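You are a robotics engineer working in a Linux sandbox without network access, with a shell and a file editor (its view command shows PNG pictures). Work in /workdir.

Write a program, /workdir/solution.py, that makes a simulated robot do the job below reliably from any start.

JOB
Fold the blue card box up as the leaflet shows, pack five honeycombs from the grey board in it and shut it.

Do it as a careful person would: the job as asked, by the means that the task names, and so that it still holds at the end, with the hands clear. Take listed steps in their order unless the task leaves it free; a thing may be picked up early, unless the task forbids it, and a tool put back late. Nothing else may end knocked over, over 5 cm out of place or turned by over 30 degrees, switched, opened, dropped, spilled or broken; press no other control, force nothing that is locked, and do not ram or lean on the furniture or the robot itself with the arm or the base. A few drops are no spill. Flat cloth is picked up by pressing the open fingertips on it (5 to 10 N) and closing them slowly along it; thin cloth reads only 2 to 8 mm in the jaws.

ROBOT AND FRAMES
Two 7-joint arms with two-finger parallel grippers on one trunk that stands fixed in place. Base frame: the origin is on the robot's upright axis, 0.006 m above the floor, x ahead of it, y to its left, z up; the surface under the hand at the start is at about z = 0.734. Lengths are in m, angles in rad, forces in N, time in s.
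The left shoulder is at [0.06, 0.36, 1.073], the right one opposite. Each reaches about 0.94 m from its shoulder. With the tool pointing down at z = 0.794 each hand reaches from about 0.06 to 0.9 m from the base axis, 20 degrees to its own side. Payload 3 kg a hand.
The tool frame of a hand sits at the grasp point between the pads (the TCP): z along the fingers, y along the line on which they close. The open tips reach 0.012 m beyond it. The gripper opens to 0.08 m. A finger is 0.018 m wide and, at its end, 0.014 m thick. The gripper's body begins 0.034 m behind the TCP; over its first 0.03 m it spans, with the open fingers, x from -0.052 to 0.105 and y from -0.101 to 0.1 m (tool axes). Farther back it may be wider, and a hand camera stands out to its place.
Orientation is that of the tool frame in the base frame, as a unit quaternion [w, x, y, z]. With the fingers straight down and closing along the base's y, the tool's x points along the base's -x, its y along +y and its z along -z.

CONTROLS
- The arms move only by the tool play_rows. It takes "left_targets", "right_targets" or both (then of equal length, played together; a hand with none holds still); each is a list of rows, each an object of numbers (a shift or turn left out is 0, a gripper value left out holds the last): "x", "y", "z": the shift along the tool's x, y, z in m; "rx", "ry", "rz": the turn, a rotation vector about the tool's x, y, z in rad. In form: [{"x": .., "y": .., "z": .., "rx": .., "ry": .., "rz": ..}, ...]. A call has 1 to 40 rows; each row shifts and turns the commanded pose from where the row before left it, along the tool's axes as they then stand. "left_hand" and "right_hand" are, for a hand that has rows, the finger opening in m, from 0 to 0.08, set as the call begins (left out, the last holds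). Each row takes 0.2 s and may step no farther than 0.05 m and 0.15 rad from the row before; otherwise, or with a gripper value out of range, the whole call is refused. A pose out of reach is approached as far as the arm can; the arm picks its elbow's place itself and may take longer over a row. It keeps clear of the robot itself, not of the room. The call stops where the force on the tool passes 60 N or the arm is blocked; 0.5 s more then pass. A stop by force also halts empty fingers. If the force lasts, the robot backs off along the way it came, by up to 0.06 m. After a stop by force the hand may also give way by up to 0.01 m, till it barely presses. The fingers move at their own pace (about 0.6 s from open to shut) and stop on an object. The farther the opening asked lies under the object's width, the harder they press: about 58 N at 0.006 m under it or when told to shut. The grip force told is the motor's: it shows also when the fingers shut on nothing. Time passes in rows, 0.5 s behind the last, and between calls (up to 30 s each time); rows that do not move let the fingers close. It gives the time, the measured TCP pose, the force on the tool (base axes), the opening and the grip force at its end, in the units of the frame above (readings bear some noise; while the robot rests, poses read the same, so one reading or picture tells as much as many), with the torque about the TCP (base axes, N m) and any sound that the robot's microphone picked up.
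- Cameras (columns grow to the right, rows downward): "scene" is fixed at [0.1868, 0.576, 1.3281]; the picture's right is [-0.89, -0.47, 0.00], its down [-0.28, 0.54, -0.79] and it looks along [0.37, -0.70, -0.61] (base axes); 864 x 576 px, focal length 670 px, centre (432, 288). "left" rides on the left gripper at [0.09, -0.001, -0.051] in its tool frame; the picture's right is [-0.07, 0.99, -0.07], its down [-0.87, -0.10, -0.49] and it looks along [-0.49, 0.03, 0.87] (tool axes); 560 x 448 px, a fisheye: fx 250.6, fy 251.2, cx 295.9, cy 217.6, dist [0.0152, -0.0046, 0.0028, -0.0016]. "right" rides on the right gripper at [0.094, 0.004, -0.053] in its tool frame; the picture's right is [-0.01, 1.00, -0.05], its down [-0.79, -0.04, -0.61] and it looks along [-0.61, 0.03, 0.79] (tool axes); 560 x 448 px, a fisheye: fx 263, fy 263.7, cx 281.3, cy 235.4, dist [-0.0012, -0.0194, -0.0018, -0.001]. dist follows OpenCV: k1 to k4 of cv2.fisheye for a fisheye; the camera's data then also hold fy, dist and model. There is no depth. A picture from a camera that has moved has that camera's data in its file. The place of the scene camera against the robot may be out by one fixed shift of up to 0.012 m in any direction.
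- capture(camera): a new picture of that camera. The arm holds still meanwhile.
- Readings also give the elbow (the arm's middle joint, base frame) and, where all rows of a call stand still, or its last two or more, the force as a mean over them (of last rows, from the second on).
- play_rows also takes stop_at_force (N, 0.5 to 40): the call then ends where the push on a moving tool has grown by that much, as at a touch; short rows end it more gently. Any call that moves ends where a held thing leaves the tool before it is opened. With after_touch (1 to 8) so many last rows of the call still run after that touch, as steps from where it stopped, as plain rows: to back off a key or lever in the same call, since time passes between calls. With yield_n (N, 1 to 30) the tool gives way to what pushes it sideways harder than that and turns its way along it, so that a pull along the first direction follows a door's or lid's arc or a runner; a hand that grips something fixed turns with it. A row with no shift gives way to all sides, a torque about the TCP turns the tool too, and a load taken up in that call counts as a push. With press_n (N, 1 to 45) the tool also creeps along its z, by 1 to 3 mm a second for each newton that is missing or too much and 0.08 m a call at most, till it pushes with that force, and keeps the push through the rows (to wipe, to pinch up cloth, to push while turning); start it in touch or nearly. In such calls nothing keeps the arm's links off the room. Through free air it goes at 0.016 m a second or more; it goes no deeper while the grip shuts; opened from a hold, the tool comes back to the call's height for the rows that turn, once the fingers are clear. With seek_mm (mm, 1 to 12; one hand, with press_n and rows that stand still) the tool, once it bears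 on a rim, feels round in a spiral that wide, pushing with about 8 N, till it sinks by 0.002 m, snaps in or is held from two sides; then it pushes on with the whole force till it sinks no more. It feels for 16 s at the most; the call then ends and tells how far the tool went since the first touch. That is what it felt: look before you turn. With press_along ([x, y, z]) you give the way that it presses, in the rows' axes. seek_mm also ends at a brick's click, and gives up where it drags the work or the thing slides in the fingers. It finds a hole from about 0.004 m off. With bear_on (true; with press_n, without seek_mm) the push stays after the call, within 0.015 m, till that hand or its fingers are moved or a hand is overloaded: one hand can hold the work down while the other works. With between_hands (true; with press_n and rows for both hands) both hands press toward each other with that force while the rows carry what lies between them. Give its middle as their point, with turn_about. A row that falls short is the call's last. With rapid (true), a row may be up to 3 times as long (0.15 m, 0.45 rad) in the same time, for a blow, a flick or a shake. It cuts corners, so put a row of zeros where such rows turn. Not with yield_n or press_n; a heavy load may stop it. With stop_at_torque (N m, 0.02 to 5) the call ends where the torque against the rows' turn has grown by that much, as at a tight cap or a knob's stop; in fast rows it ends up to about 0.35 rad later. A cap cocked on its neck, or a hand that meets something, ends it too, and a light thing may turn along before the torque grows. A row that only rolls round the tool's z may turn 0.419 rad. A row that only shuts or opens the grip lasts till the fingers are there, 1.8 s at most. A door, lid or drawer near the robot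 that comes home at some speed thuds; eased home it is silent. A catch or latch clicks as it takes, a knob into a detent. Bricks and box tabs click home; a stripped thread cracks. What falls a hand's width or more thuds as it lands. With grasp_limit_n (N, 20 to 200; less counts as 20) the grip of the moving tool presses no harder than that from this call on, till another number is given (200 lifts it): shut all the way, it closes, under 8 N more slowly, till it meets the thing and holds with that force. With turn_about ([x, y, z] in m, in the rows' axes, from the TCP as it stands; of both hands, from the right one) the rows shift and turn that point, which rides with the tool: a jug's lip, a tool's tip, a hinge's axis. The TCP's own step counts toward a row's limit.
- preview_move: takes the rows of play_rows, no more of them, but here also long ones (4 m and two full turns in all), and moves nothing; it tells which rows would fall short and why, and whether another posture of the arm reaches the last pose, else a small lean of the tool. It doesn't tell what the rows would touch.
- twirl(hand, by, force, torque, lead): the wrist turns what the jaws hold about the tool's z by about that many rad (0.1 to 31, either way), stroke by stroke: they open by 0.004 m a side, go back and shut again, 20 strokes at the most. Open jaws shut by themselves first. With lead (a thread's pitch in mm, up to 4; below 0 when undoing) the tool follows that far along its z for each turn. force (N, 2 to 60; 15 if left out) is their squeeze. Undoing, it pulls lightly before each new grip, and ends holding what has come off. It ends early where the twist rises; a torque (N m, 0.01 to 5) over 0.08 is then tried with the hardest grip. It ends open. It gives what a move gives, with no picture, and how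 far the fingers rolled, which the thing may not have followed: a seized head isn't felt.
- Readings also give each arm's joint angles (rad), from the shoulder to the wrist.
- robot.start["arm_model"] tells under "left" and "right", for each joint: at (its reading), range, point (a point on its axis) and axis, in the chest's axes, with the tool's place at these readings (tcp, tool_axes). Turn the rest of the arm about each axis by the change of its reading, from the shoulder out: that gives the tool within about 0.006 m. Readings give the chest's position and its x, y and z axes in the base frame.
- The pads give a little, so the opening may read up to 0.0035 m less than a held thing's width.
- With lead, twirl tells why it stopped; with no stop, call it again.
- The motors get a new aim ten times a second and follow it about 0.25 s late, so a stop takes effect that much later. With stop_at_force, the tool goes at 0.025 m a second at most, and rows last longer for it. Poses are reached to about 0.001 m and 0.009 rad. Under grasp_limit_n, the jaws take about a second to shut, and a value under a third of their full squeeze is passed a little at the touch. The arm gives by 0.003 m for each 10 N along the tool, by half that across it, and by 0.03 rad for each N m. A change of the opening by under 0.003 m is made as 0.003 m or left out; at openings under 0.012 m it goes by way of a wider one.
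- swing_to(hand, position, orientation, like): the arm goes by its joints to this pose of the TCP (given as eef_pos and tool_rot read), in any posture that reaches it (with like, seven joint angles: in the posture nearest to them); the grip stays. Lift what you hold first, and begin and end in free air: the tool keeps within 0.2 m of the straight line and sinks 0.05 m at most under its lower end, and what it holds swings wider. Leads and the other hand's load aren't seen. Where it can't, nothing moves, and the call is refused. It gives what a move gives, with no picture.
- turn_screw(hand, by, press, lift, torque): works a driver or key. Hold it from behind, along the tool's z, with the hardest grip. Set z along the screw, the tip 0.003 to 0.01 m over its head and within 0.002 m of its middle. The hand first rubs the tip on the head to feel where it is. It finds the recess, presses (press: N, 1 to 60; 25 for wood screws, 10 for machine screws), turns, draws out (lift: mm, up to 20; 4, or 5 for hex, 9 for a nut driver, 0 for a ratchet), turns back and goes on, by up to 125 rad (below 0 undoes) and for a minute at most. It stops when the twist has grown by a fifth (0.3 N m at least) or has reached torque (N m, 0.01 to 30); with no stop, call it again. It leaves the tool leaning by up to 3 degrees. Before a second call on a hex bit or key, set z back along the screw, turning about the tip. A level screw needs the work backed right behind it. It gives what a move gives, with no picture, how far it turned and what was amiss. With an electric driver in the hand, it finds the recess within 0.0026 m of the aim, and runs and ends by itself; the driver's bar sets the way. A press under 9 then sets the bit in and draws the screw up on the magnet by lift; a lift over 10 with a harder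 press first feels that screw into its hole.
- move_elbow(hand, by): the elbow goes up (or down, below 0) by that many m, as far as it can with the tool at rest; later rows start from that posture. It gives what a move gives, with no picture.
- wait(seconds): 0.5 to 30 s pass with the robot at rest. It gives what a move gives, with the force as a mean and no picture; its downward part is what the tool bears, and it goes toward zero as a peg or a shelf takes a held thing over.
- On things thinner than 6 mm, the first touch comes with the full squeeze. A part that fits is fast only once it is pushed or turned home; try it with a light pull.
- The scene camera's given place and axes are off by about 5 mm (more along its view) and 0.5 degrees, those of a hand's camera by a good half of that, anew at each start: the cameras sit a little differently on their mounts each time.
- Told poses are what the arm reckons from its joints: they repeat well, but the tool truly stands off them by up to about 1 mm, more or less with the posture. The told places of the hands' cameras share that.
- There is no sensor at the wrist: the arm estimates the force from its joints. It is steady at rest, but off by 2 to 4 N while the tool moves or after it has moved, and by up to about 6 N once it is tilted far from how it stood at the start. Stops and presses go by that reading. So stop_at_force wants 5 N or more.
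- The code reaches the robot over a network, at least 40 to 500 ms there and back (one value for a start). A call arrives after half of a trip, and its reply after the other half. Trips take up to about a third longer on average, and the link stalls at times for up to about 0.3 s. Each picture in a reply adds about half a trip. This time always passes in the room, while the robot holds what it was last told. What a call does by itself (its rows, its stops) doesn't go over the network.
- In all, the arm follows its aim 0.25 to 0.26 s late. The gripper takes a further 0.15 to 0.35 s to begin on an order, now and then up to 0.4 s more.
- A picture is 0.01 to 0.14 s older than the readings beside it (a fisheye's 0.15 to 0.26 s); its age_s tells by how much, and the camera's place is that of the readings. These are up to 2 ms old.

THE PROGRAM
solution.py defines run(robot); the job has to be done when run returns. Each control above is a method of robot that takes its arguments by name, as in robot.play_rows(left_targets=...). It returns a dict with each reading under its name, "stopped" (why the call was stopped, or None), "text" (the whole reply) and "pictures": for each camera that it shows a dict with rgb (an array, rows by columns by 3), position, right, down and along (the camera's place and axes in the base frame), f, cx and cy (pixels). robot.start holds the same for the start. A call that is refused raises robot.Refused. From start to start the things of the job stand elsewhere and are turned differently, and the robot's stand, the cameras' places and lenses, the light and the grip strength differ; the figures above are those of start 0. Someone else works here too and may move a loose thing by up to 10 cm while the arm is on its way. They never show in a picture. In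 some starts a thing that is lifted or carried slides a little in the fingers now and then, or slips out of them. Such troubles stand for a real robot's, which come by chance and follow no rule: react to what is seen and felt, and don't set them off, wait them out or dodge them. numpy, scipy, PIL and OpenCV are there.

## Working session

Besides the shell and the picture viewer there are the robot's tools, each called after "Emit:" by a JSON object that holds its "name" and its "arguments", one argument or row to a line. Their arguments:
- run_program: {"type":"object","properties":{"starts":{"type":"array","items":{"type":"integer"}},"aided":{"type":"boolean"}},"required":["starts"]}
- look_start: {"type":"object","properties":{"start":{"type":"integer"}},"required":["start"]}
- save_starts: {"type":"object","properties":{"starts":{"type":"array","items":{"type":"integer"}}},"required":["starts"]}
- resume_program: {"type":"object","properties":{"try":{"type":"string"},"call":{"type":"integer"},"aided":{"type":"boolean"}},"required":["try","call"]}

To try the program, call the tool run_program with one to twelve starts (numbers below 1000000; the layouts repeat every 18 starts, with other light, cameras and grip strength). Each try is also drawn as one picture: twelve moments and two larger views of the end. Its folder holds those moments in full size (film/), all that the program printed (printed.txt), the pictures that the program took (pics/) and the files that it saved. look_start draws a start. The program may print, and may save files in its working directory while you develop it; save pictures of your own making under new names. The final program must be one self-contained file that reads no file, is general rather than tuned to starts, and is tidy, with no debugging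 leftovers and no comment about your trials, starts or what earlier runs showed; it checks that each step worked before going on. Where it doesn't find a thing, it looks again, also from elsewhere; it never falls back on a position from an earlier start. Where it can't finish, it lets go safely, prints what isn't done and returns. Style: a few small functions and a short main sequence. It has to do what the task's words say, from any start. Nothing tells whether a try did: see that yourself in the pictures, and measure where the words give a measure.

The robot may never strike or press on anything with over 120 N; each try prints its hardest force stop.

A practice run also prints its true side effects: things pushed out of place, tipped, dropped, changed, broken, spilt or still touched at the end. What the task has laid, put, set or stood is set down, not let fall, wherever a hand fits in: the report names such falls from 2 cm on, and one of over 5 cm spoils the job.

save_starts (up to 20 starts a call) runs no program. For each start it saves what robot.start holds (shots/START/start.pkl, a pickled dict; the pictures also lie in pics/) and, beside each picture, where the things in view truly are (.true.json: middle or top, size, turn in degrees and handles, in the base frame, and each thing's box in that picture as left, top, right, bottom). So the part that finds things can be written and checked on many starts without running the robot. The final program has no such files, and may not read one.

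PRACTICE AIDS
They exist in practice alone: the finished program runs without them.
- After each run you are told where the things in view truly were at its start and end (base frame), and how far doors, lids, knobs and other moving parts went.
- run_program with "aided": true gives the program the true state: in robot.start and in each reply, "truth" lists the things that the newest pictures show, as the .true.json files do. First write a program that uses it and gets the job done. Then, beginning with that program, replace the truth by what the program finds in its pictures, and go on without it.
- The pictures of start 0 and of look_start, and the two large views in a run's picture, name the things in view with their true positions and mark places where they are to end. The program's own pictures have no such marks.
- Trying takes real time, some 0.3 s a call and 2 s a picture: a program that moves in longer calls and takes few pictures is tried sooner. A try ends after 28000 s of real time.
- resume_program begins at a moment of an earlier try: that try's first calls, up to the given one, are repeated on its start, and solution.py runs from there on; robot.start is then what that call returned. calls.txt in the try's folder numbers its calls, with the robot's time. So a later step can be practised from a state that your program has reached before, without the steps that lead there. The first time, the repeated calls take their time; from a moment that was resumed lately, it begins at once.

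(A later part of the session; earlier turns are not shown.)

View /workdir/v/a.png

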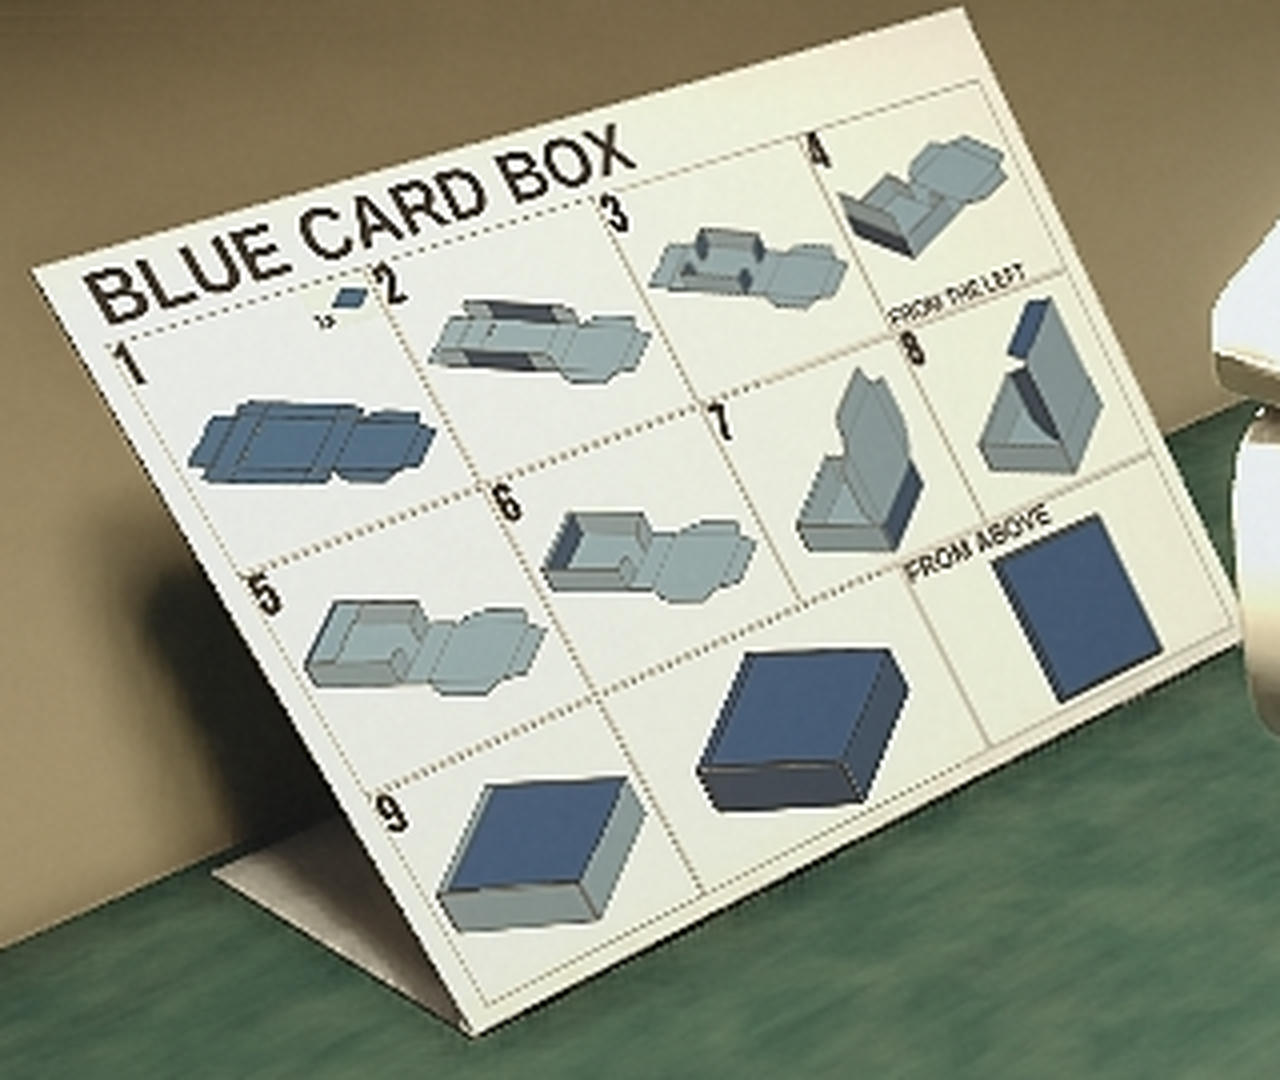

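View /workdir/v/b.png

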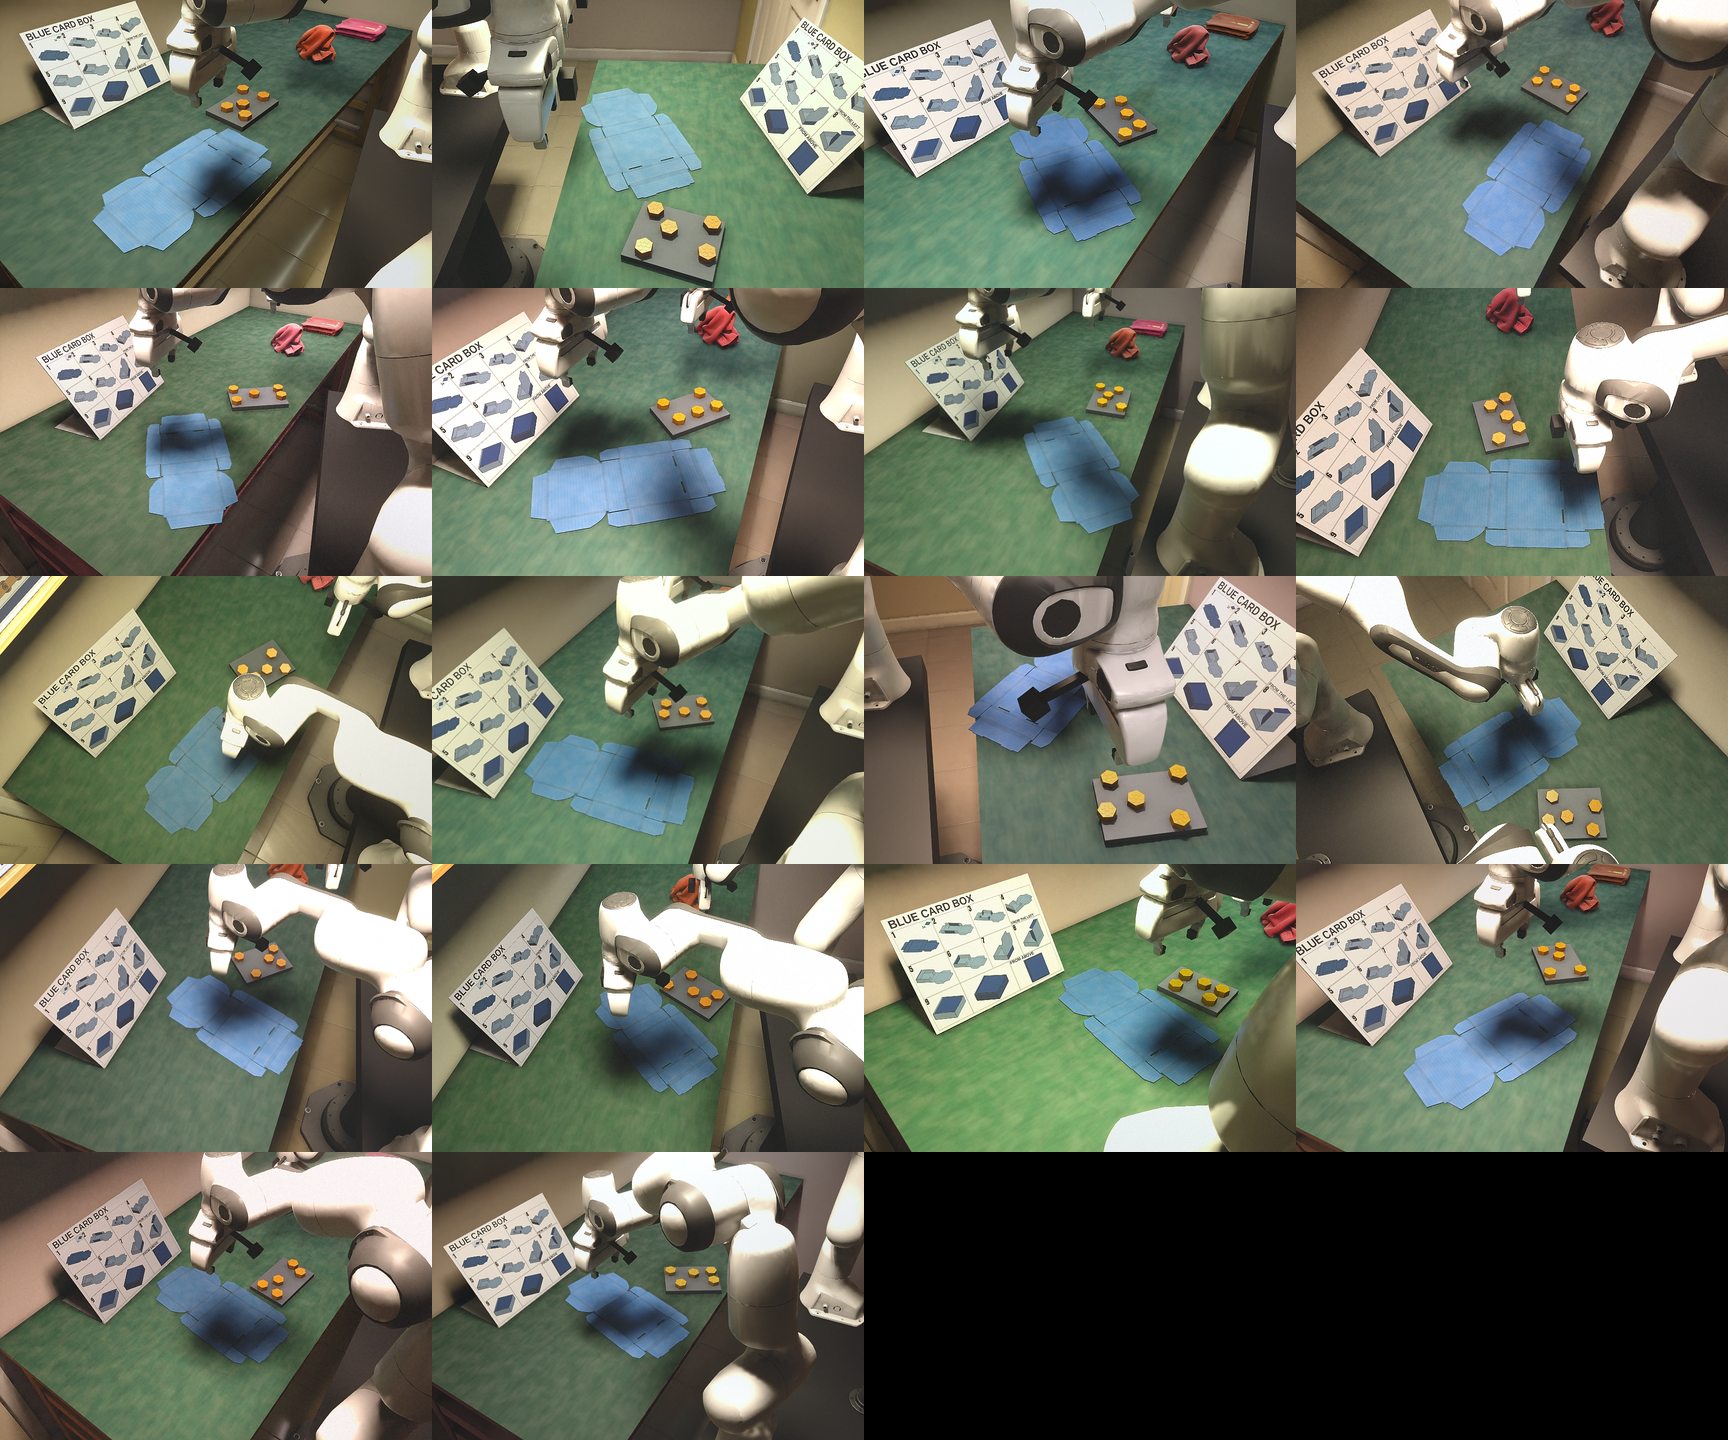

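```bash
cd /workdir; cat > geo.py <<'E'
import json,numpy as np,collections
A=collections.defaultdict(list)
for i in range(18):
    T={}
    for c in ['scene','left','right']:
        for t in json.load(open(f'shots/{i}/pics/000_{c}.true.json'))['things']:
            T[(t['name'],tuple(t.get('centre',[0])))]=t
    b=[t for t in T.values() if t['name']=='blue card box'][0]
    a=np.radians(b['yaw']);R=np.array([[np.cos(a),np.sin(a),0],[-np.sin(a),np.cos(a),0],[0,0,1]]);c=np.array(b['centre'])
    for t in T.values():
        if 'pivot' in t:
            A[t['name']].append(np.r_[R@(t['centre']-c),R@(t['pivot']-c),R@t['axis']/1000,np.array(t['shut_open'])/1000,t['now']/1000, R@(t.get('handles',[c])[0]-c)]*1000)
        elif t['name'] not in('honeycomb','blue card box','blue card box inside'): print(i,t)
np.set_printoptions(precision=1,suppress=True,linewidth=200)
for k,v in A.items(): print(k[13:].ljust(18),len(v),np.mean(v,0), np.std(v,0).max())
E
python3 geo.py; python3 -c "
from PIL import Image
im=Image.open('shots/7/pics/000_scene.png').crop((220,310,650,540)).resize((1720,920),Image.LANCZOS); im.save('v/a.png')
im=Image.open('shots/14/pics/000_scene.png').crop((0,0,420,360)).resize((1680,1440),Image.LANCZOS); im.save('v/b.png')
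"; pip list 2>/dev/null
```

```text
1 {'name': 'grey board', 'centre': [0.638, -0.303, 0.749], 'size': [0.151, 0.189, 0.017], 'yaw': -111.0, 'tilt': 0, 'foot_top_z': [0.74, 0.757], 'box': [250, 167, 364, 269]}
3 {'name': 'box leaflet', 'centre': [0.893, 0.417, 0.869], 'size': [0.42, 0.193, 0.265], 'yaw': -86.0, 'tilt': 0, 'foot_top_z': [0.737, 1.002], 'box': [402, 250, 564, 420]}
5 {'name': 'grey board', 'centre': [0.491, -0.142, 0.744], 'size': [0.142, 0.204, 0.019], 'yaw': -36.0, 'tilt': 0, 'foot_top_z': [0.734, 0.754], 'box': [307, -3, 514, 226]}
5 {'name': 'box leaflet', 'centre': [0.943, 0.141, 0.867], 'size': [0.42, 0.193, 0.265], 'yaw': -88.0, 'tilt': 0, 'foot_top_z': [0.734, 1.0], 'box': [352, 291, 569, 467]}
6 {'name': 'grey board', 'centre': [0.444, -0.165, 0.744], 'size': [0.147, 0.186, 0.019], 'yaw': 9.0, 'tilt': 0, 'foot_top_z': [0.734, 0.753], 'box': [299, -67, 516, 114]}
6 {'name': 'box leaflet', 'centre': [0.901, 0.066, 0.867], 'size': [0.42, 0.193, 0.265], 'yaw': -81.0, 'tilt': 0, 'foot_top_z': [0.734, 0.999], 'box': [358, 214, 565, 397]}
10 {'name': 'grey board', 'centre': [0.586, -0.204, 0.74], 'size': [0.145, 0.202, 0.018], 'yaw': 80.0, 'tilt': 0, 'foot_top_z': [0.731, 0.749], 'box': [257, 170, 371, 289]}
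13 {'name': 'grey board', 'centre': [0.403, -0.346, 0.751], 'size': [0.146, 0.214, 0.019], 'yaw': -127.0, 'tilt': 0, 'foot_top_z': [0.742, 0.761], 'box': [356, 55, 535, 256]}
14 {'name': 'grey board', 'centre': [0.496, -0.201, 0.758], 'size': [0.13, 0.185, 0.018], 'yaw': 101.0, 'tilt': 0, 'foot_top_z': [0.749, 0.766], 'box': [286, 117, 395, 262]}
16 {'name': 'grey board', 'centre': [0.452, -0.181, 0.739], 'size': [0.133, 0.2, 0.017], 'yaw': 170.0, 'tilt': 0, 'foot_top_z': [0.731, 0.748], 'box': [336, 7, 525, 173]}
 left side         14 [-104.1    0.1    0.   -81.5    0.     0.     0.     1.     0.    90.     0.     0.     0.     0.     0. ] 0.8008138545965915
 back wall         17 [ 0.1 99.   0.  -0.  76.4  0.   1.  -0.   0.  90.   0.   0.   0.   0.   0. ] 0.6252912538623494
 left back ear     11 [-103.6   98.8    0.  -104.6   73.3    0.     1.    -0.     0.    90.     0.     0.   -94.6  117.7    0. ] 0.7608293433638537
 front wall        15 [ -0.  -99.4   0.    0.  -76.7   0.   -1.    0.    0.   90.    0.    0.    0.    0.    0. ] 0.6565636816057968
 left front ear    13 [-104.1 -101.9    0.  -104.8  -73.2    0.    -1.     0.     0.    90.     0.     0.   -94.8 -124.1    0. ] 0.7427952752100307
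 right side        16 [104.2  -0.1   0.   81.5  -0.1   0.   -0.   -1.    0.   90.    0.    0.    0.    0.    0. ] 0.5619580729613783
 right back ear    12 [104.   98.3   0.  104.9  73.    0.    1.   -0.    0.   90.    0.    0.   99.9 117.6   0. ] 0.9615275181456662
 wall top          12 [  -0.1 -125.3    0.    -0.  -121.8    0.    -1.     0.     0.    90.     0.     0.     0.     0.     0. ] 0.7592054374706682
 lid               7 [  0.6 193.5   0.    0.6 121.5   0.    1.   -0.    0.   90.    0.    0.    0.    0.    0. ] 1.3021883637777283
 left lid wing     6 [ -93.5  196.2    0.   -76.6  193.6    0.     0.     1.     0.    90.     0.     0.  -105.6  206.5    0. ] 1.4365652340124733
 lid flap          4 [  0.9 282.8   0.    0.6 264.5   0.    1.   -0.    0.   90.    0.    0.    0.9 293.7   0. ] 2.27985017673881
 inner wall        9 [   0.  -150.9    0.     0.3 -128.4    0.    -1.     0.     0.    90.     0.     0.     0.2 -164.8    0. ] 0.7252028716995523
 right front ear   10 [ 104.1 -102.     0.   104.9  -73.3    0.    -1.     0.     0.    90.     0.     0.    99.9 -124.3    0. ] 0.838524414944641
 right lid wing    6 [ 94.7 195.7   0.   77.6 193.    0.   -0.   -1.    0.   90.    0.    0.  106.7 205.7   0. ] 1.8489611809641366
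```

View /workdir/v/a.png

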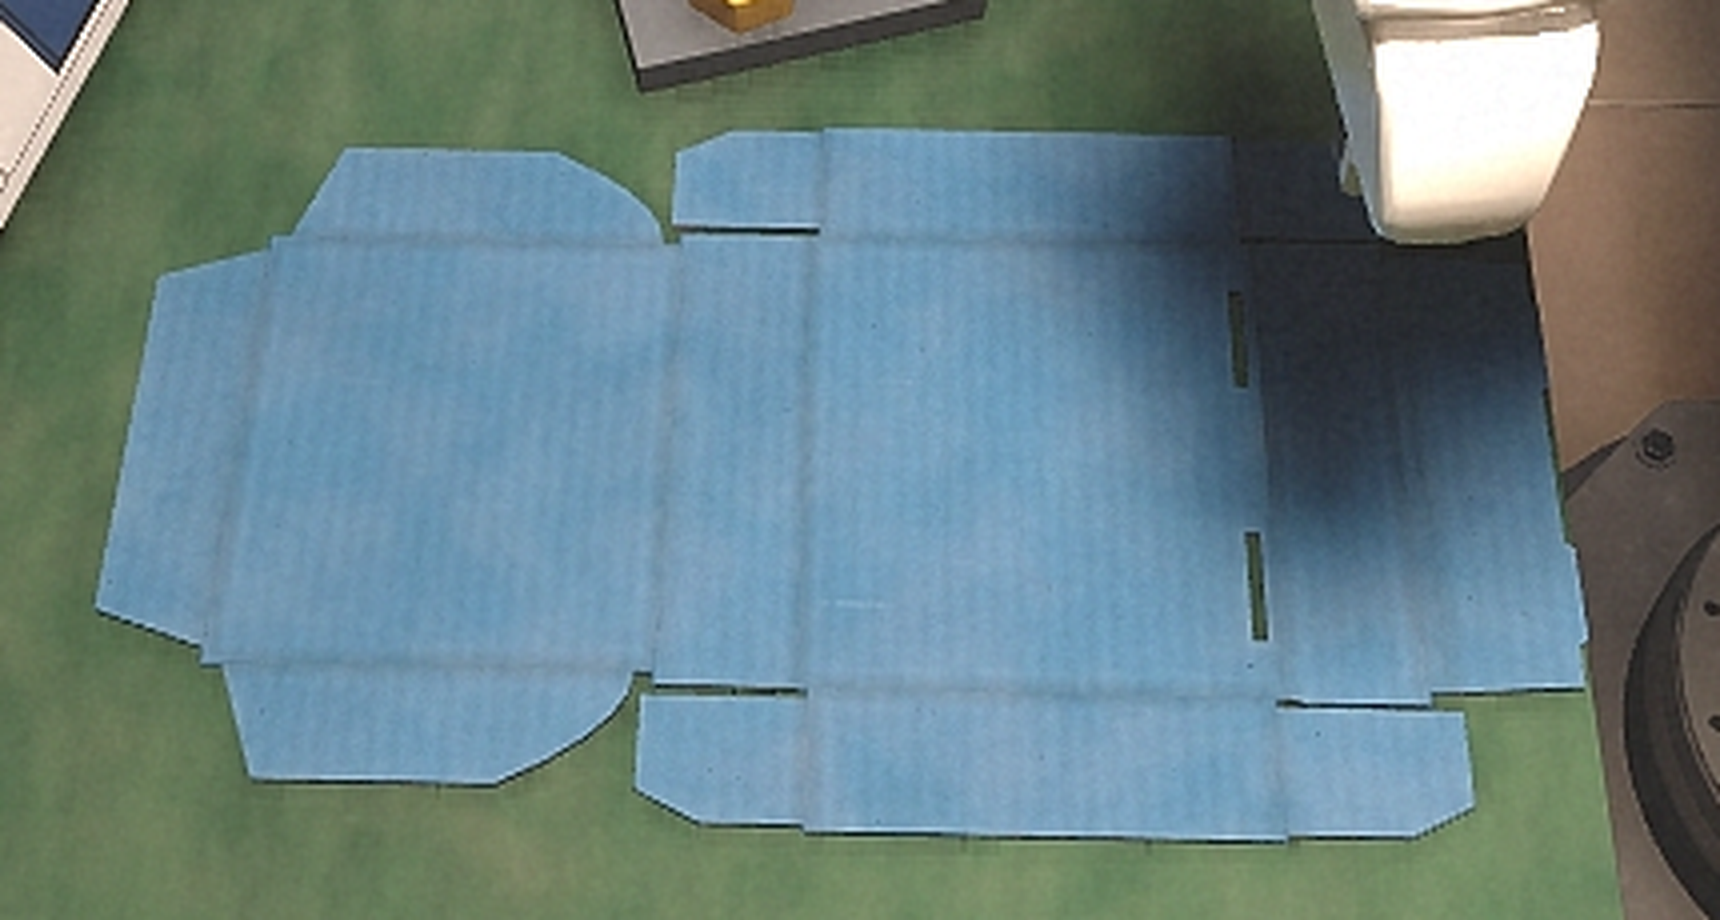

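View /workdir/v/b.png

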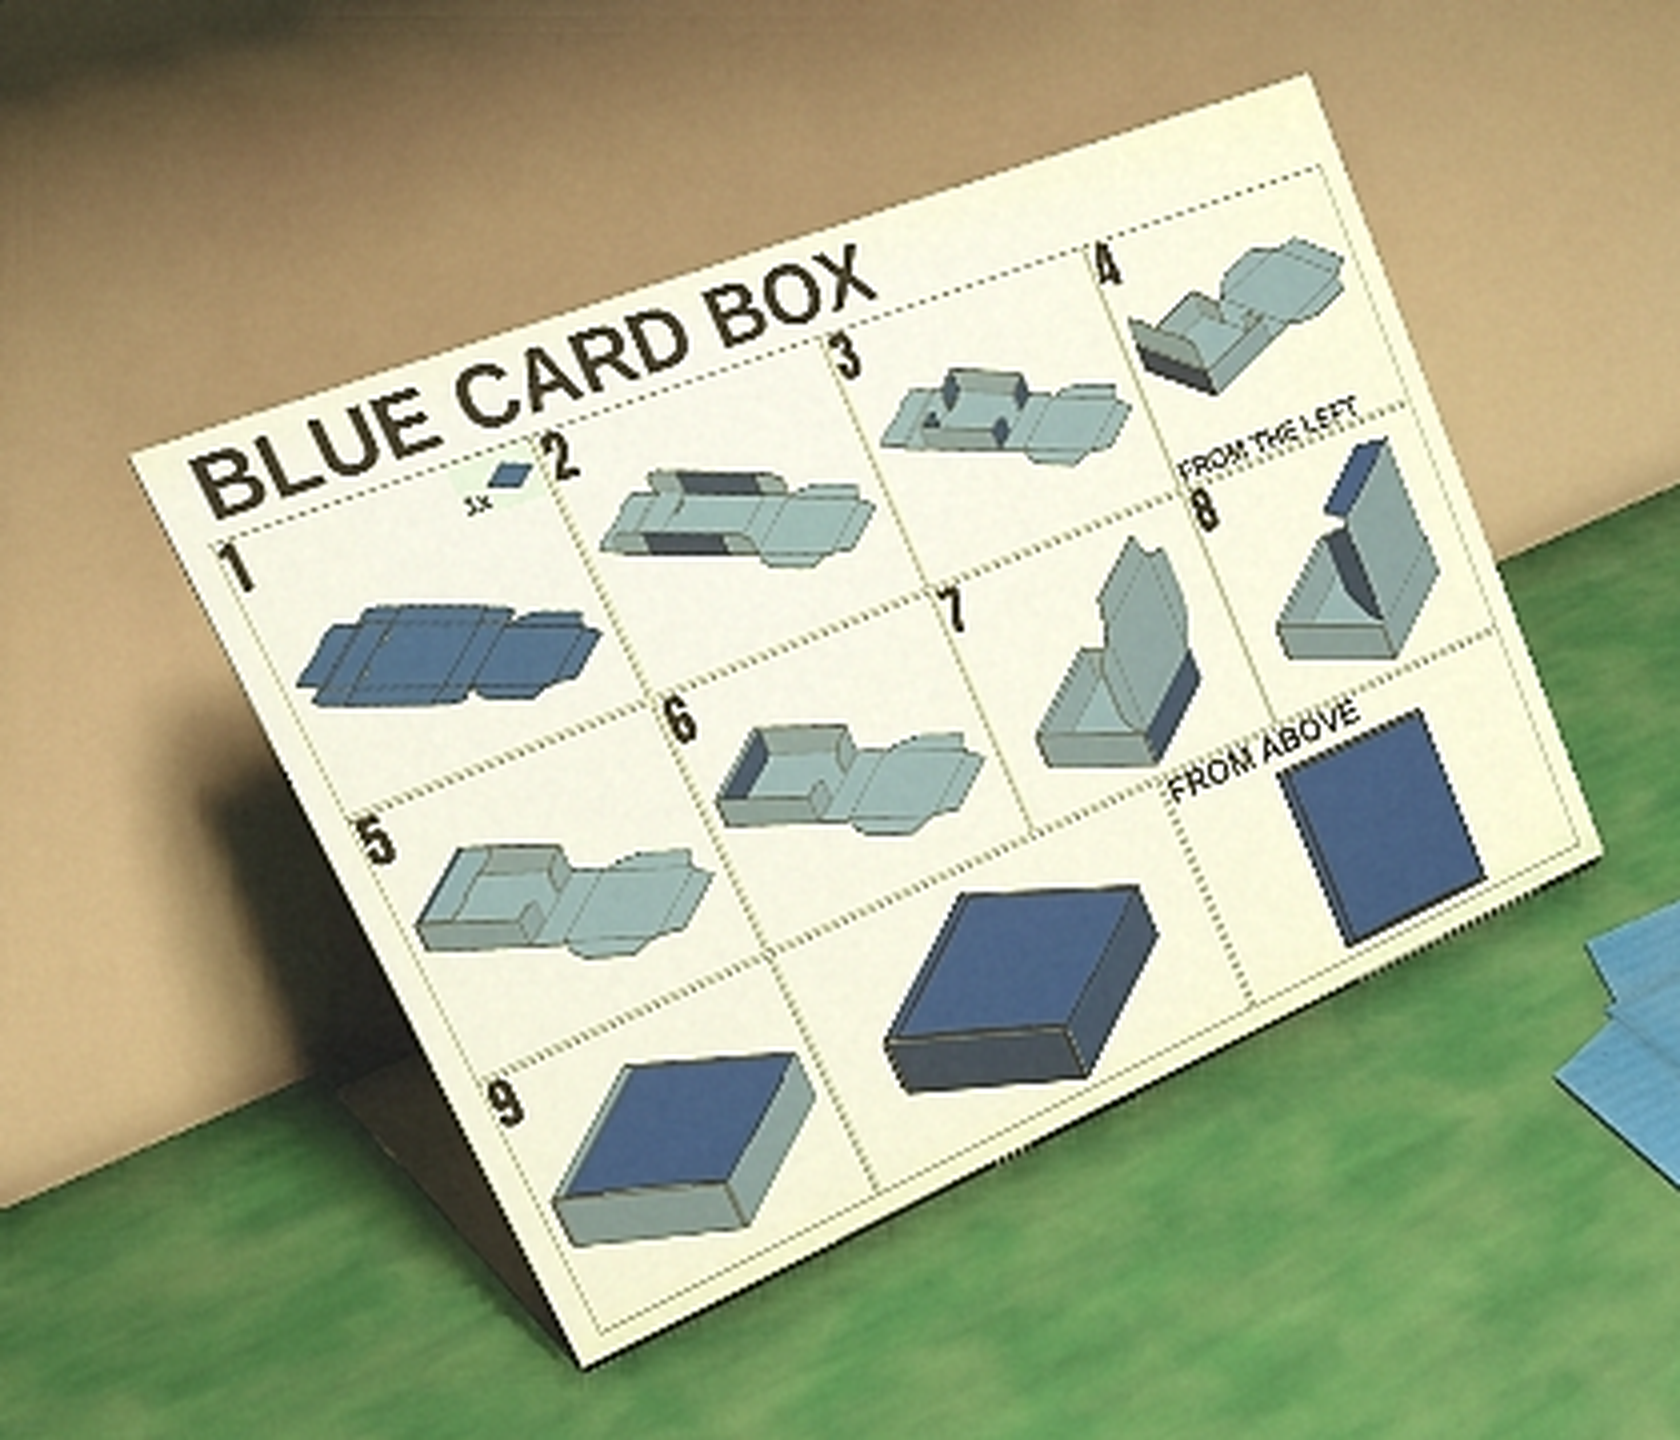

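```bash
cd /workdir; cat > dv.py <<'E'
import json,numpy as np,pickle,cv2
def load(i): return pickle.load(open(f'shots/{i}/start.pkl','rb'))
def truth(i):
    T={}
    for c in ['scene','left','right']:
        for t in json.load(open(f'shots/{i}/pics/000_{c}.true.json'))['things']:
            T[(t['name'],tuple(t.get('centre',[0])))]=t
    return list(T.values())
def project(cam,P):
    P=np.asarray(P,float)
    q=(P-np.array(cam['position']))@np.array([cam['right'],cam['down'],cam['along']]).T
    if 'dist' in cam:
        r=np.hypot(q[...,0],q[...,1])+1e-12;th=np.arctan2(r,q[...,2]);k=cam['dist']
        s=th*(1+k[0]*th**2+k[1]*th**4+k[2]*th**6+k[3]*th**8)/r
    else: s=1/np.maximum(q[...,2],1e-6)
    return np.stack([cam['cx']+cam['f']*s*q[...,0],cam['cy']+cam.get('fy',cam['f'])*s*q[...,1]],-1)
def top(cam,x0,x1,y0,y1,z,res):
    X,Y=np.meshgrid(np.arange(x1,x0,-res),np.arange(y1,y0,-res),indexing='ij')
    uv=project(cam,np.stack([X,Y,X*0+z],-1)).astype(np.float32)
    return cv2.remap(np.asarray(cam['rgb']),uv[...,0],uv[...,1],cv2.INTER_LINEAR)
def save(n,im): cv2.imwrite('v/'+n+'.png',im[...,::-1] if im.ndim==3 else im)
def grid(ims,n):
    ims=list(ims)
    while len(ims)%n: ims.append(ims[0]*0)
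    return np.vstack([np.hstack(ims[i:i+n]) for i in range(0,len(ims),n)])
E
python3 -c "
from dv import *
L=[]
for i in range(18):
    d=load(i);z=[t for t in truth(i) if t['name']=='blue card box'][0]['centre'][2]
    im=top(d['pictures']['scene'],0.15,1.1,-0.6,0.8,z,0.0035)
    for x in (0.3,0.5,0.7,0.9):
        for y in (-.4,-.2,0,.2,.4,.6): cv2.circle(im,(int((0.8-y)/.0035),int((1.1-x)/.0035)),2,(255,0,0) if y else (255,255,0),-1)
    cv2.putText(im,str(i),(5,20),0,.7,(255,0,255),2);L.append(im)
save('a',grid(L,4))
"
cat > solution.py <<'E'
import numpy as np, time, os
def run(robot):
    print(os.getcwd(), os.listdir('.'), [m for m in dir(robot) if not m.startswith('_')])
    t=time.time()
    r=robot.play_rows(left_targets=[{'z':0.04}]*5,left_hand=0.0)
    print(r['text'], list(r.keys()), list(r.get('pictures',{}).keys()), len(r.get('truth',[])), time.time()-t)
    r=robot.preview_move(left_targets=[{'x':-0.7}])
    print(r)
    r=robot.play_rows(left_targets=[{'z':0.004}]*20,stop_at_force=6)
    print(r['text'], r['stopped'], time.time()-t)
    for i in range(3):
        r=robot.play_rows(left_targets=[{'z':0.001},{},{}])
        print(r['left_eef_pos'],r['left_ft_force'], r['stopped'], time.time()-t)
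    r=robot.play_rows(left_targets=[{}]*5,press_n=10,bear_on=True)
    print(r['text'], time.time()-t)
    r=robot.capture(camera='right')
    print(r['text'], [x['name'] for x in r['truth']], time.time()-t)
    r=robot.capture(camera='scene')
    print([x['name'] for x in r['truth']], time.time()-t)
    r=robot.play_rows(left_targets=[{'x':-0.005}]*10,press_n=10)
    print(r['text'], time.time()-t)
    r=robot.capture(camera='scene')
    print(r['truth'][0])
    r=robot.play_rows(left_targets=[{'z':-0.01}]*3)
    r=robot.play_rows(left_targets=[{}]*3,left_hand=0.08)
    r=robot.play_rows(left_targets=[{'z':0.004}]*20,stop_at_force=6)
    r=robot.play_rows(left_targets=[{'rz':0.05}]*10,press_n=10)
    print(r['text'], time.time()-t)
    r=robot.capture(camera='scene')
    print(r['truth'][0])
    r=robot.play_rows(left_targets=[{'z':-0.02}]*3)
E
```

```text
(no output)
```

View /workdir/v/a.png

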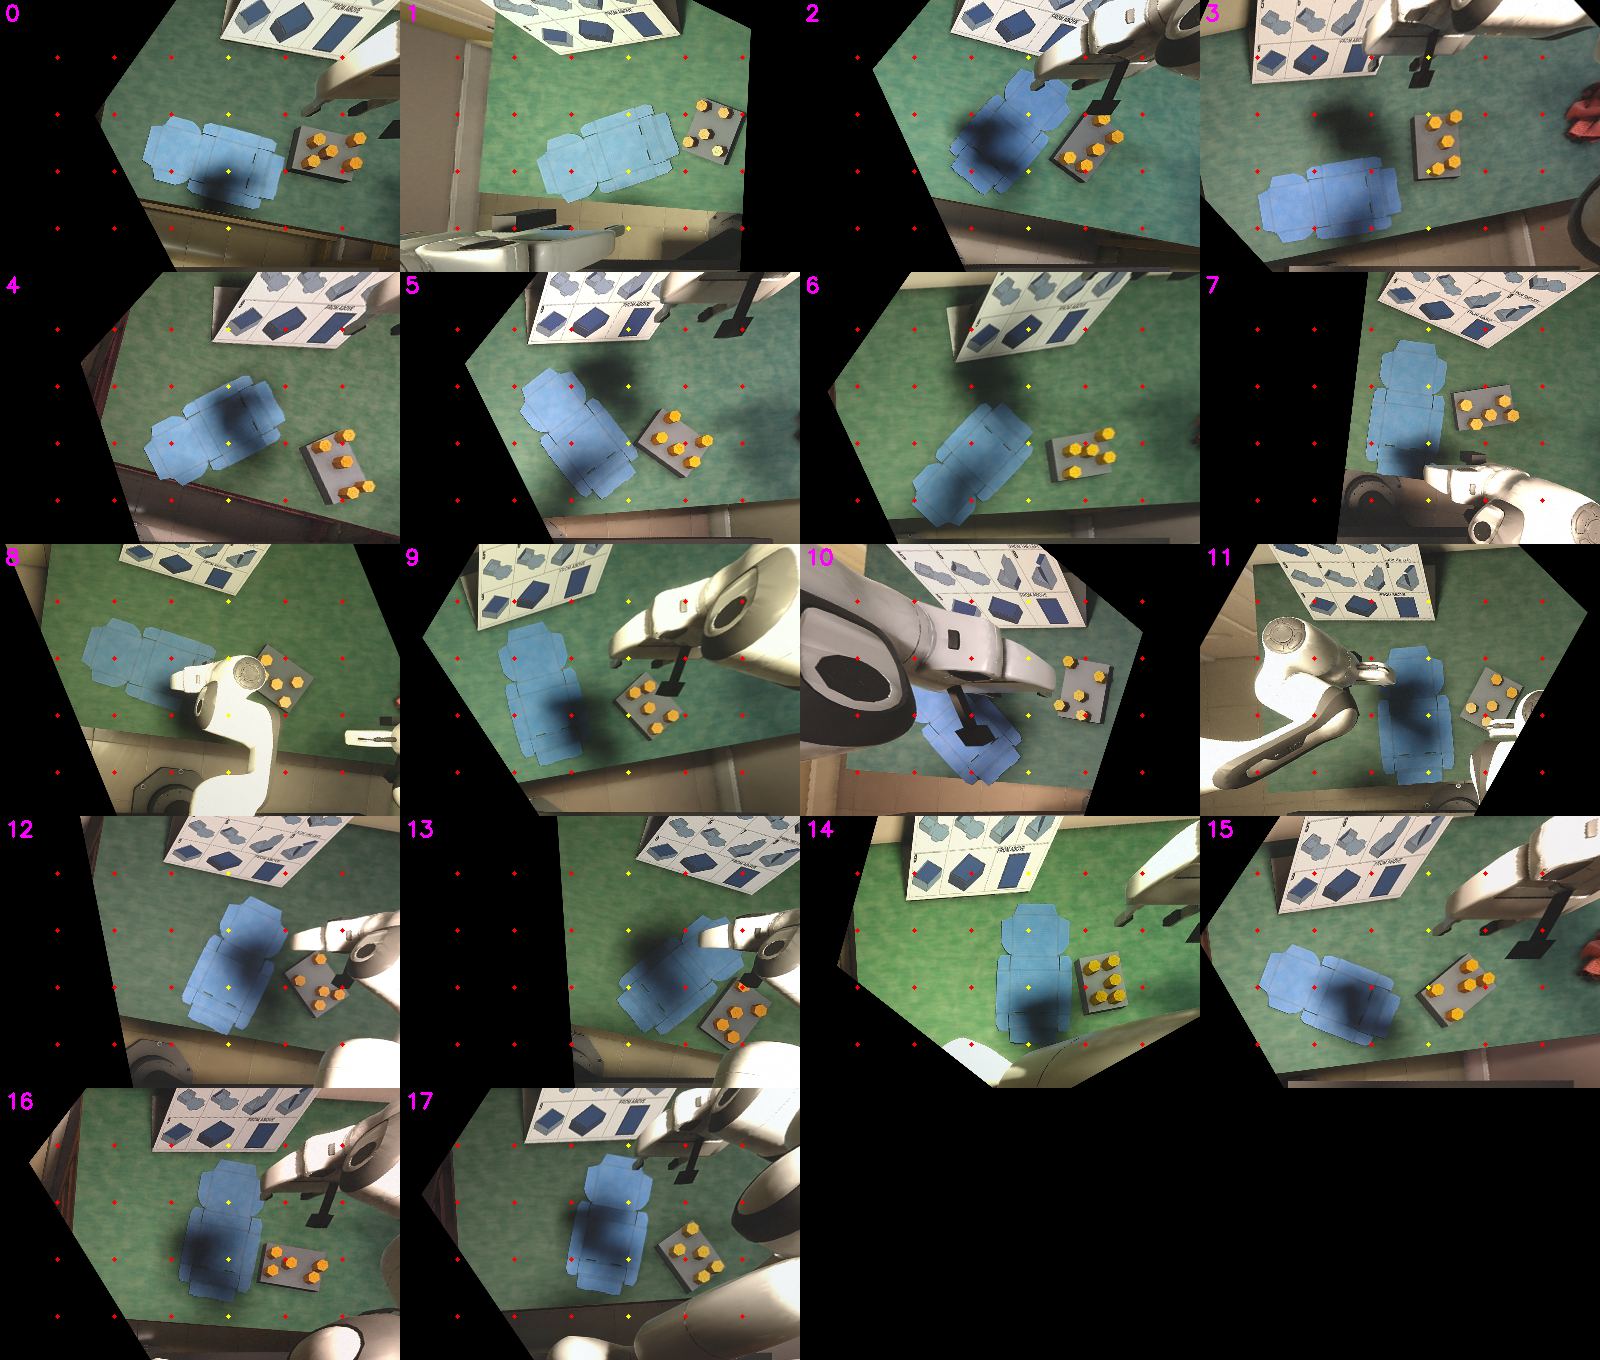

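Emit:
{"name": "run_program", "arguments": {
  "starts": [0],
  "aided": true
}}

```text
start 0: the program ran to its end; ended at 24 s after 17 calls; force stops 0; side effects: none; picture: runs/002_start0/film.png
truly, at the start (base frame, m): blue card box middle [0.515, 0.005, 0.735], turned -15.0 degrees; honeycomb middle [0.504, -0.368, 0.761], turned 69.0 degrees; blue card box inside top [0.515, 0.007, 0.736], turned -15.0 degrees; honeycomb middle [0.582, -0.25, 0.761], turned -99.0 degrees; honeycomb middle [0.511, -0.232, 0.761], turned 166.0 degrees; honeycomb middle [0.585, -0.38, 0.761], turned -52.0 degrees; honeycomb middle [0.544, -0.289, 0.761], turned -133.0 degrees; blue card box left side middle [0.414, 0.033, 0.735], turned to 0.0 degrees (shut 90.0, open 0.0); blue card box back wall middle [0.541, 0.101, 0.735], turned to -0.0 degrees (shut 90.0, open 0.0); blue card box left back ear middle [0.441, 0.128, 0.735], turned to 0.0 degrees (shut 90.0, open 0.0); blue card box front wall middle [0.489, -0.091, 0.735], turned to -0.0 degrees (shut 90.0, open 0.0); blue card box left front ear middle [0.388, -0.066, 0.735], turned to -0.0 degrees (shut 90.0, open 0.0); blue card box right side middle [0.615, -0.022, 0.735], turned to 0.0 degrees (shut 90.0, open 0.0); blue card box right back ear middle [0.641, 0.073, 0.735], turned to 0.0 degrees (shut 90.0, open 0.0); blue card box wall top middle [0.482, -0.116, 0.735], turned to -0.0 degrees (shut 90.0, open 0.0); blue card box lid middle [0.566, 0.192, 0.735], turned to 0.0 degrees (shut 90.0, open 0.0)
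truly, at the end (base frame, m): blue card box middle [0.554, 0.0, 0.735], turned -25.0 degrees; honeycomb middle [0.504, -0.368, 0.761], turned 69.0 degrees; blue card box inside top [0.555, 0.001, 0.737], turned -25.0 degrees; honeycomb middle [0.582, -0.25, 0.761], turned -99.0 degrees; honeycomb middle [0.511, -0.232, 0.761], turned 166.0 degrees; honeycomb middle [0.585, -0.38, 0.761], turned -52.0 degrees; honeycomb middle [0.544, -0.289, 0.761], turned -133.0 degrees; blue card box left side middle [0.46, 0.044, 0.735], turned to 0.0 degrees (shut 90.0, open 0.0); blue card box back wall middle [0.596, 0.089, 0.735], turned to -0.0 degrees (shut 90.0, open 0.0); blue card box left back ear middle [0.502, 0.133, 0.735], turned to 0.1 degrees (shut 90.0, open 0.0); blue card box front wall middle [0.511, -0.09, 0.735], turned to 0.0 degrees (shut 90.0, open 0.0); blue card box right side middle [0.648, -0.045, 0.735], turned to 0.0 degrees (shut 90.0, open 0.0); blue card box left front ear middle [0.416, -0.048, 0.735], turned to 0.0 degrees (shut 90.0, open 0.0); blue card box right back ear middle [0.69, 0.044, 0.735], turned to 0.0 degrees (shut 90.0, open 0.0); blue card box lid middle [0.637, 0.174, 0.735], turned to 0.0 degrees (shut 90.0, open 0.0); blue card box wall top middle [0.5, -0.114, 0.735], turned to -0.0 degrees (shut 90.0, open 0.0)
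truly, parts that move: blue card box left side turns from 90 (shut) to 0 (open) degrees: 0 at the start, 0 to 0 on the way, 0 at the end; blue card box back wall turns from 90 (shut) to 0 (open) degrees: -0 at the start, -0 to -0 on the way, -0 at the end; blue card box left back ear turns from 90 (shut) to 0 (open) degrees: 0 at the start, 0 to 0.1 on the way, 0.1 at the end; blue card box front wall turns from 90 (shut) to 0 (open) degrees: -0 at the start, -0 to -0 on the way, 0 at the end; blue card box left front ear turns from 90 (shut) to 0 (open) degrees: -0 at the start, -0 to -0 on the way, 0 at the end; blue card box right side turns from 90 (shut) to 0 (open) degrees: 0 at the start, 0 to 0 on the way, 0 at the end; blue card box right back ear turns from 90 (shut) to 0 (open) degrees: 0 at the start, 0 to 0 on the way, 0 at the end; blue card box wall top turns from 90 (shut) to 0 (open) degrees: -0 at the start, -0 to -0 on the way, -0 at the end
lue card box left back ear', 'blue card box front wall', 'blue card box left front ear', 'blue card box right side', 'blue card box right back ear', 'blue card box wall top', 'blue card box lid'] 11.808259725570679
['blue card box', 'honeycomb', 'blue card box inside', 'honeycomb', 'honeycomb', 'honeycomb', 'honeycomb', 'blue card box left side', 'blue card box back wall', 'blue card box left back ear', 'blue card box front wall', 'blue card box left front ear', 'blue card box right side', 'blue card box right back ear', 'blue card box wall top', 'blue card box lid'] 12.667316675186157
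t: 13.7
left_eef_pos: [0.533, 0.0454, 0.7486]
left_tool_rot: [0.001, 0.001, 1.0, 0.0]
left_ft_force: [-4.0, -0.7, 10.6]
left_wrist_torque: [0.01, -0.08, 0.0]
left_width: 0.0
left_gripper_force: 43.6
left_joint angles: [0.513, 0.642, 0.065, 2.103, -0.101, 0.398, 0.654]
left_elbow: [0.2803, 0.2301, 1.277]
right_eef_pos: [0.472, -0.4633, 1.006]
right_tool_rot: [0.0, 0.0, 1.0, 0.0]
right_ft_force: [-0.8, -0.3, 0.1]
right_wrist_torque: [0.07, -0.08, -0.01]
right_width: 0.08
right_gripper_force: 0.1
right_joint angles: [-0.265, -0.283, 0.021, 2.559, 0.007, 0.864, -0.251]
right_elbow: [0.052, -0.3559, 1.3991]
left joints allow a turn about the tool's z of: [4.887, -2.094]
chest position: [-0.0001, -0.0001, 1.0731]
chest axes: [[1.0, 0.0, 0.0003], [0.0, 1.0, 0.0], [-0.0003, 0.0, 1.0]] 18.030926942825317
{'name': 'blue card box', 'centre': [0.563, 0.003, 0.735], 'size': [0.163, 0.153, 0.003], 'yaw': -15.0, 'tilt': 0, 'foot_top_z': [0.733, 0.737]}
t: 22.0
left_eef_pos: [0.5348, 0.0449, 0.7484]
left_tool_rot: [0.003, 0.243, 0.97, 0.0]
left_ft_force: [1.5, -0.8, 8.5]
left_wrist_torque: [-0.15, 0.19, 0.19]
left_width: 0.0797
left_gripper_force: 0.1
left_joint angles: [0.41, 0.651, 0.154, 2.094, -0.236, 0.407, 0.26]
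left_elbow: [0.29, 0.2461, 1.2751]
right_eef_pos: [0.4722, -0.4633, 1.0059]
right_tool_rot: [0.0, 0.0, 1.0, 0.0]
right_ft_force: [-0.6, 0.1, 0.2]
right_wrist_torque: [0.04, -0.05, 0.0]
right_width: 0.08
right_gripper_force: 0.1
right_joint angles: [-0.265, -0.283, 0.021, 2.559, 0.007, 0.864, -0.251]
right_elbow: [0.052, -0.3559, 1.3991]
left joints allow a turn about the tool's z of: [4.363, -2.618]
chest position: [-0.0, -0.0002, 1.0731]
chest axes: [[1.0, 0.0, 0.0001], [0.0, 1.0, 0.0001], [-0.0001, -0.0001, 1.0]] 27.71764612197876
{'name': 'blue card box', 'centre': [0.554, -0.001, 0.735], 'size': [0.163, 0.153, 0.003], 'yaw': -25.0, 'tilt': 0, 'foot_top_z': [0.733, 0.737]}
```

```bash
cd /workdir; ls runs/002_start0 runs/002_start0/*/; head -c 5500 runs/002_start0/printed.txt | grep -v "^right_\|^chest\|elbow"; cat runs/002_start0/calls.txt | cut -c1-200
```

```text
runs/002_start0:
calls.txt
film
film.png
pics
printed.txt
solution.py

runs/002_start0/film/:
00_0s.png
01_5s.png
02_5s.png
03_11s.png
04_11s.png
05_11s.png
06_14s.png
07_14s.png
08_19s.png
09_22s.png
10_22s.png
11_24s.png

runs/002_start0/pics/:
000_left.json
000_left.png
000_right.json
000_right.png
000_scene.json
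000_scene.png
010_right.json
010_right.png
011_scene.json
011_scene.png
013_scene.json
013_scene.png
019_scene.json
019_scene.png
/workdir/runs/002_start0 ['.link', 'solution.py', 'printed.txt', 'pics'] ['Refused', 'start']
t: 1.6
left_eef_pos: [0.4836, 0.0463, 0.7927]
left_tool_rot: [0.001, 0.001, 1.0, 0.001]
left_ft_force: [-0.5, 0.9, 0.7]
left_wrist_torque: [-0.17, 0.0, 0.04]
left_width: 0.0
left_gripper_force: 43.9
left_joint angles: [0.548, 0.457, 0.079, 2.283, -0.093, 0.405, 0.703]
left joints allow a turn about the tool's z of: [5.061, -2.094]
{'stopped': None, 'text': 'left hand would fall short: row 1 (row 1: the arm is stretched; short by 0.383 m and 0.0 rad; no clear posture reaches the last pose from here)', 'left hand would fall short': 'row 1 (row 1: the arm is stretched; short by 0.383 m and 0.0 rad; no clear posture reaches the last pose from here)', 'truth': [{'name': 'blue card box', 'centre': [0.515, 0.005, 0.735], 'size': [0.163, 0.153, 0.003], 'yaw': -15.0, 'tilt': 0, 'foot_top_z': [0.733, 0.736]}, {'name': 'honeycomb', 'centre': [0.504, -0.368, 0.761], 'size': [0.038, 0.043, 0.018], 'yaw': 69.0, 'tilt': 0, 'foot_top_z': [0.752, 0.77]}, {'name': 'blue card box inside', 'top': [0.515, 0.007, 0.736], 'size': [0.136, 0.116], 'yaw': -15.0}, {'name': 'honeycomb', 'centre': [0.582, -0.25, 0.761], 'size': [0.038, 0.043, 0.018], 'yaw': -99.0, 'tilt': 0, 'foot_top_z': [0.752, 0.77]}, {'name': 'honeycomb', 'centre': [0.511, -0.232, 0.761], 'size': [0.038, 0.043, 0.018], 'yaw': 166.0, 'tilt': 0, 'foot_top_z': [0.752, 0.77]}, {'name': 'honeycomb', 'centre': [0.585, -0.38, 0.761], 'size': [0.038, 0.043, 0.018], 'yaw': -52.0, 'tilt': 0, 'foot_top_z': [0.752, 0.77]}, {'name': 'honeycomb', 'centre': [0.544, -0.289, 0.761], 'size': [0.038, 0.043, 0.018], 'yaw': -133.0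, 'tilt': 0, 'foot_top_z': [0.752, 0.77]}, {'name': 'blue card box left side', 'centre': [0.414, 0.033, 0.735], 'moves': 'turns', 'axis': [0.26, 0.96, 0.0], 'pivot': [0.436, 0.027, 0.735], 'now': 0.0, 'shut_open': [90.0, 0.0]}, {'name': 'blue card box back wall', 'centre': [0.541, 0.101, 0.735], 'moves': 'turns', 'axis': [0.96, -0.26, 0.0], 'pivot': [0.535, 0.079, 0.735], 'now': -0.0, 'shut_open': [90.0, 0.0]}, {'name': 'blue card box left back ear', 'centre': [0.441, 0.128, 0.735], 'handles': [[0.454, 0.144, 0.735]], 'moves': 'turns', 'axis': [0.96, -0.26, 0.0], 'pivot': [0.433, 0.103, 0.735], 'now': 0.0, 'shut_open': [90.0, 0.0]}, {'name': 'blue card box front wall', 'centre': [0.489, -0.091, 0.735], 'moves': 'turns', 'axis': [-0.96, 0.26, 0.0], 'pivot': [0.495, -0.069, 0.735], 'now': -0.0, 'shut_open': [90.0, 0.0]}, {'name': 'blue card box left front ear', 'centre': [0.388, -0.066, 0.735], 'handles': [[0.391, -0.09, 0.735]], 'moves': 'turns', 'axis': [-0.96, 0.26, 0.0], 'pivot': [0.395, -0.038, 0.735], 'now': -0.0, 'shut_open': [90.0, 0.0]}, {'name': 'blue card box right side', 'centre': [0.615, -0.022, 0.735], 'moves': 'turns', 'axis': [-0.26, -0.96, 0.0], 'pivot': [0.593, -0.016, 0.735], 'now': 0.0, 'shut_open': [90.0, 0.0]}, {'name': 'blue card box right back ear', 'centre': [0.641, 0.073, 0.735], 'handles': [[0.642, 0.092, 0.735]], 'moves': 'turns', 'axis': [0.96, -0.26, 0.0], 'pivot': [0.635, 0.048, 0.735], 'now': 0.0, 'shut_open': [90.0, 0.0]}, {'name': 'blue card box wall top', 'centre': [0.482, -0.116, 0.735], 'moves': 'turns', 'axis': [-0.96, 0.26, 0.0], 'pivot': [0.483, -0.112, 0.735], 'now': -0.0, 'shut_open': [90.0, 0.0]}, {'name': 'blue card box lid', 'centre': [0.566, 0.192, 0.735], 'moves': 'turns', 'axis': [0.96, -0.26, 0.0], 'pivot': [0.547, 0.122, 0.735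], 'now': 0.0, 'shut_open': [90.0, 0.0]}], 'pictures': {}}
t: 5.2
left_eef_pos: [0.4826, 0.0465, 0.7485]
left_tool_rot: [0.001, 0.0, 1.0, 0.001]
left_ft_force: [-0.4, 1.0, 1.3]
left_wrist_torque: [0.06, -0.07, 0.18]
left_width: 0.0
left_gripper_force: 43.8
left_joint angles: [0.564, 0.571, 0.059, 2.253, -0.108, 0.319, 0.717]
left joints allow a turn about the tool's z of: [5.061, -2.094]
stopped in row 13 (left hand): the force on the tool changed by as much as was asked; the commanded pose now lies on the row's line, as far along as the tool got stopped in row 13 (left hand): the force on the tool changed by as much as was asked; the commanded pose now lies on the row's
1 1.6 s play_rows
2 1.8 s preview_move
3 5.2 s play_rows
4 6.5 s play_rows
5 7.7 s play_rows
6 8.9 s play_rows
7 10.6 s play_rows
8 10.7 s capture
9 11.0 s capture
10 13.7 s play_rows
11 13.8 s capture
12 15.2 s play_rows
13 17.0 s play_rows
14 19.4 s play_rows
15 22.0 s play_rows
16 22.2 s capture
17 23.5 s play_rows
```

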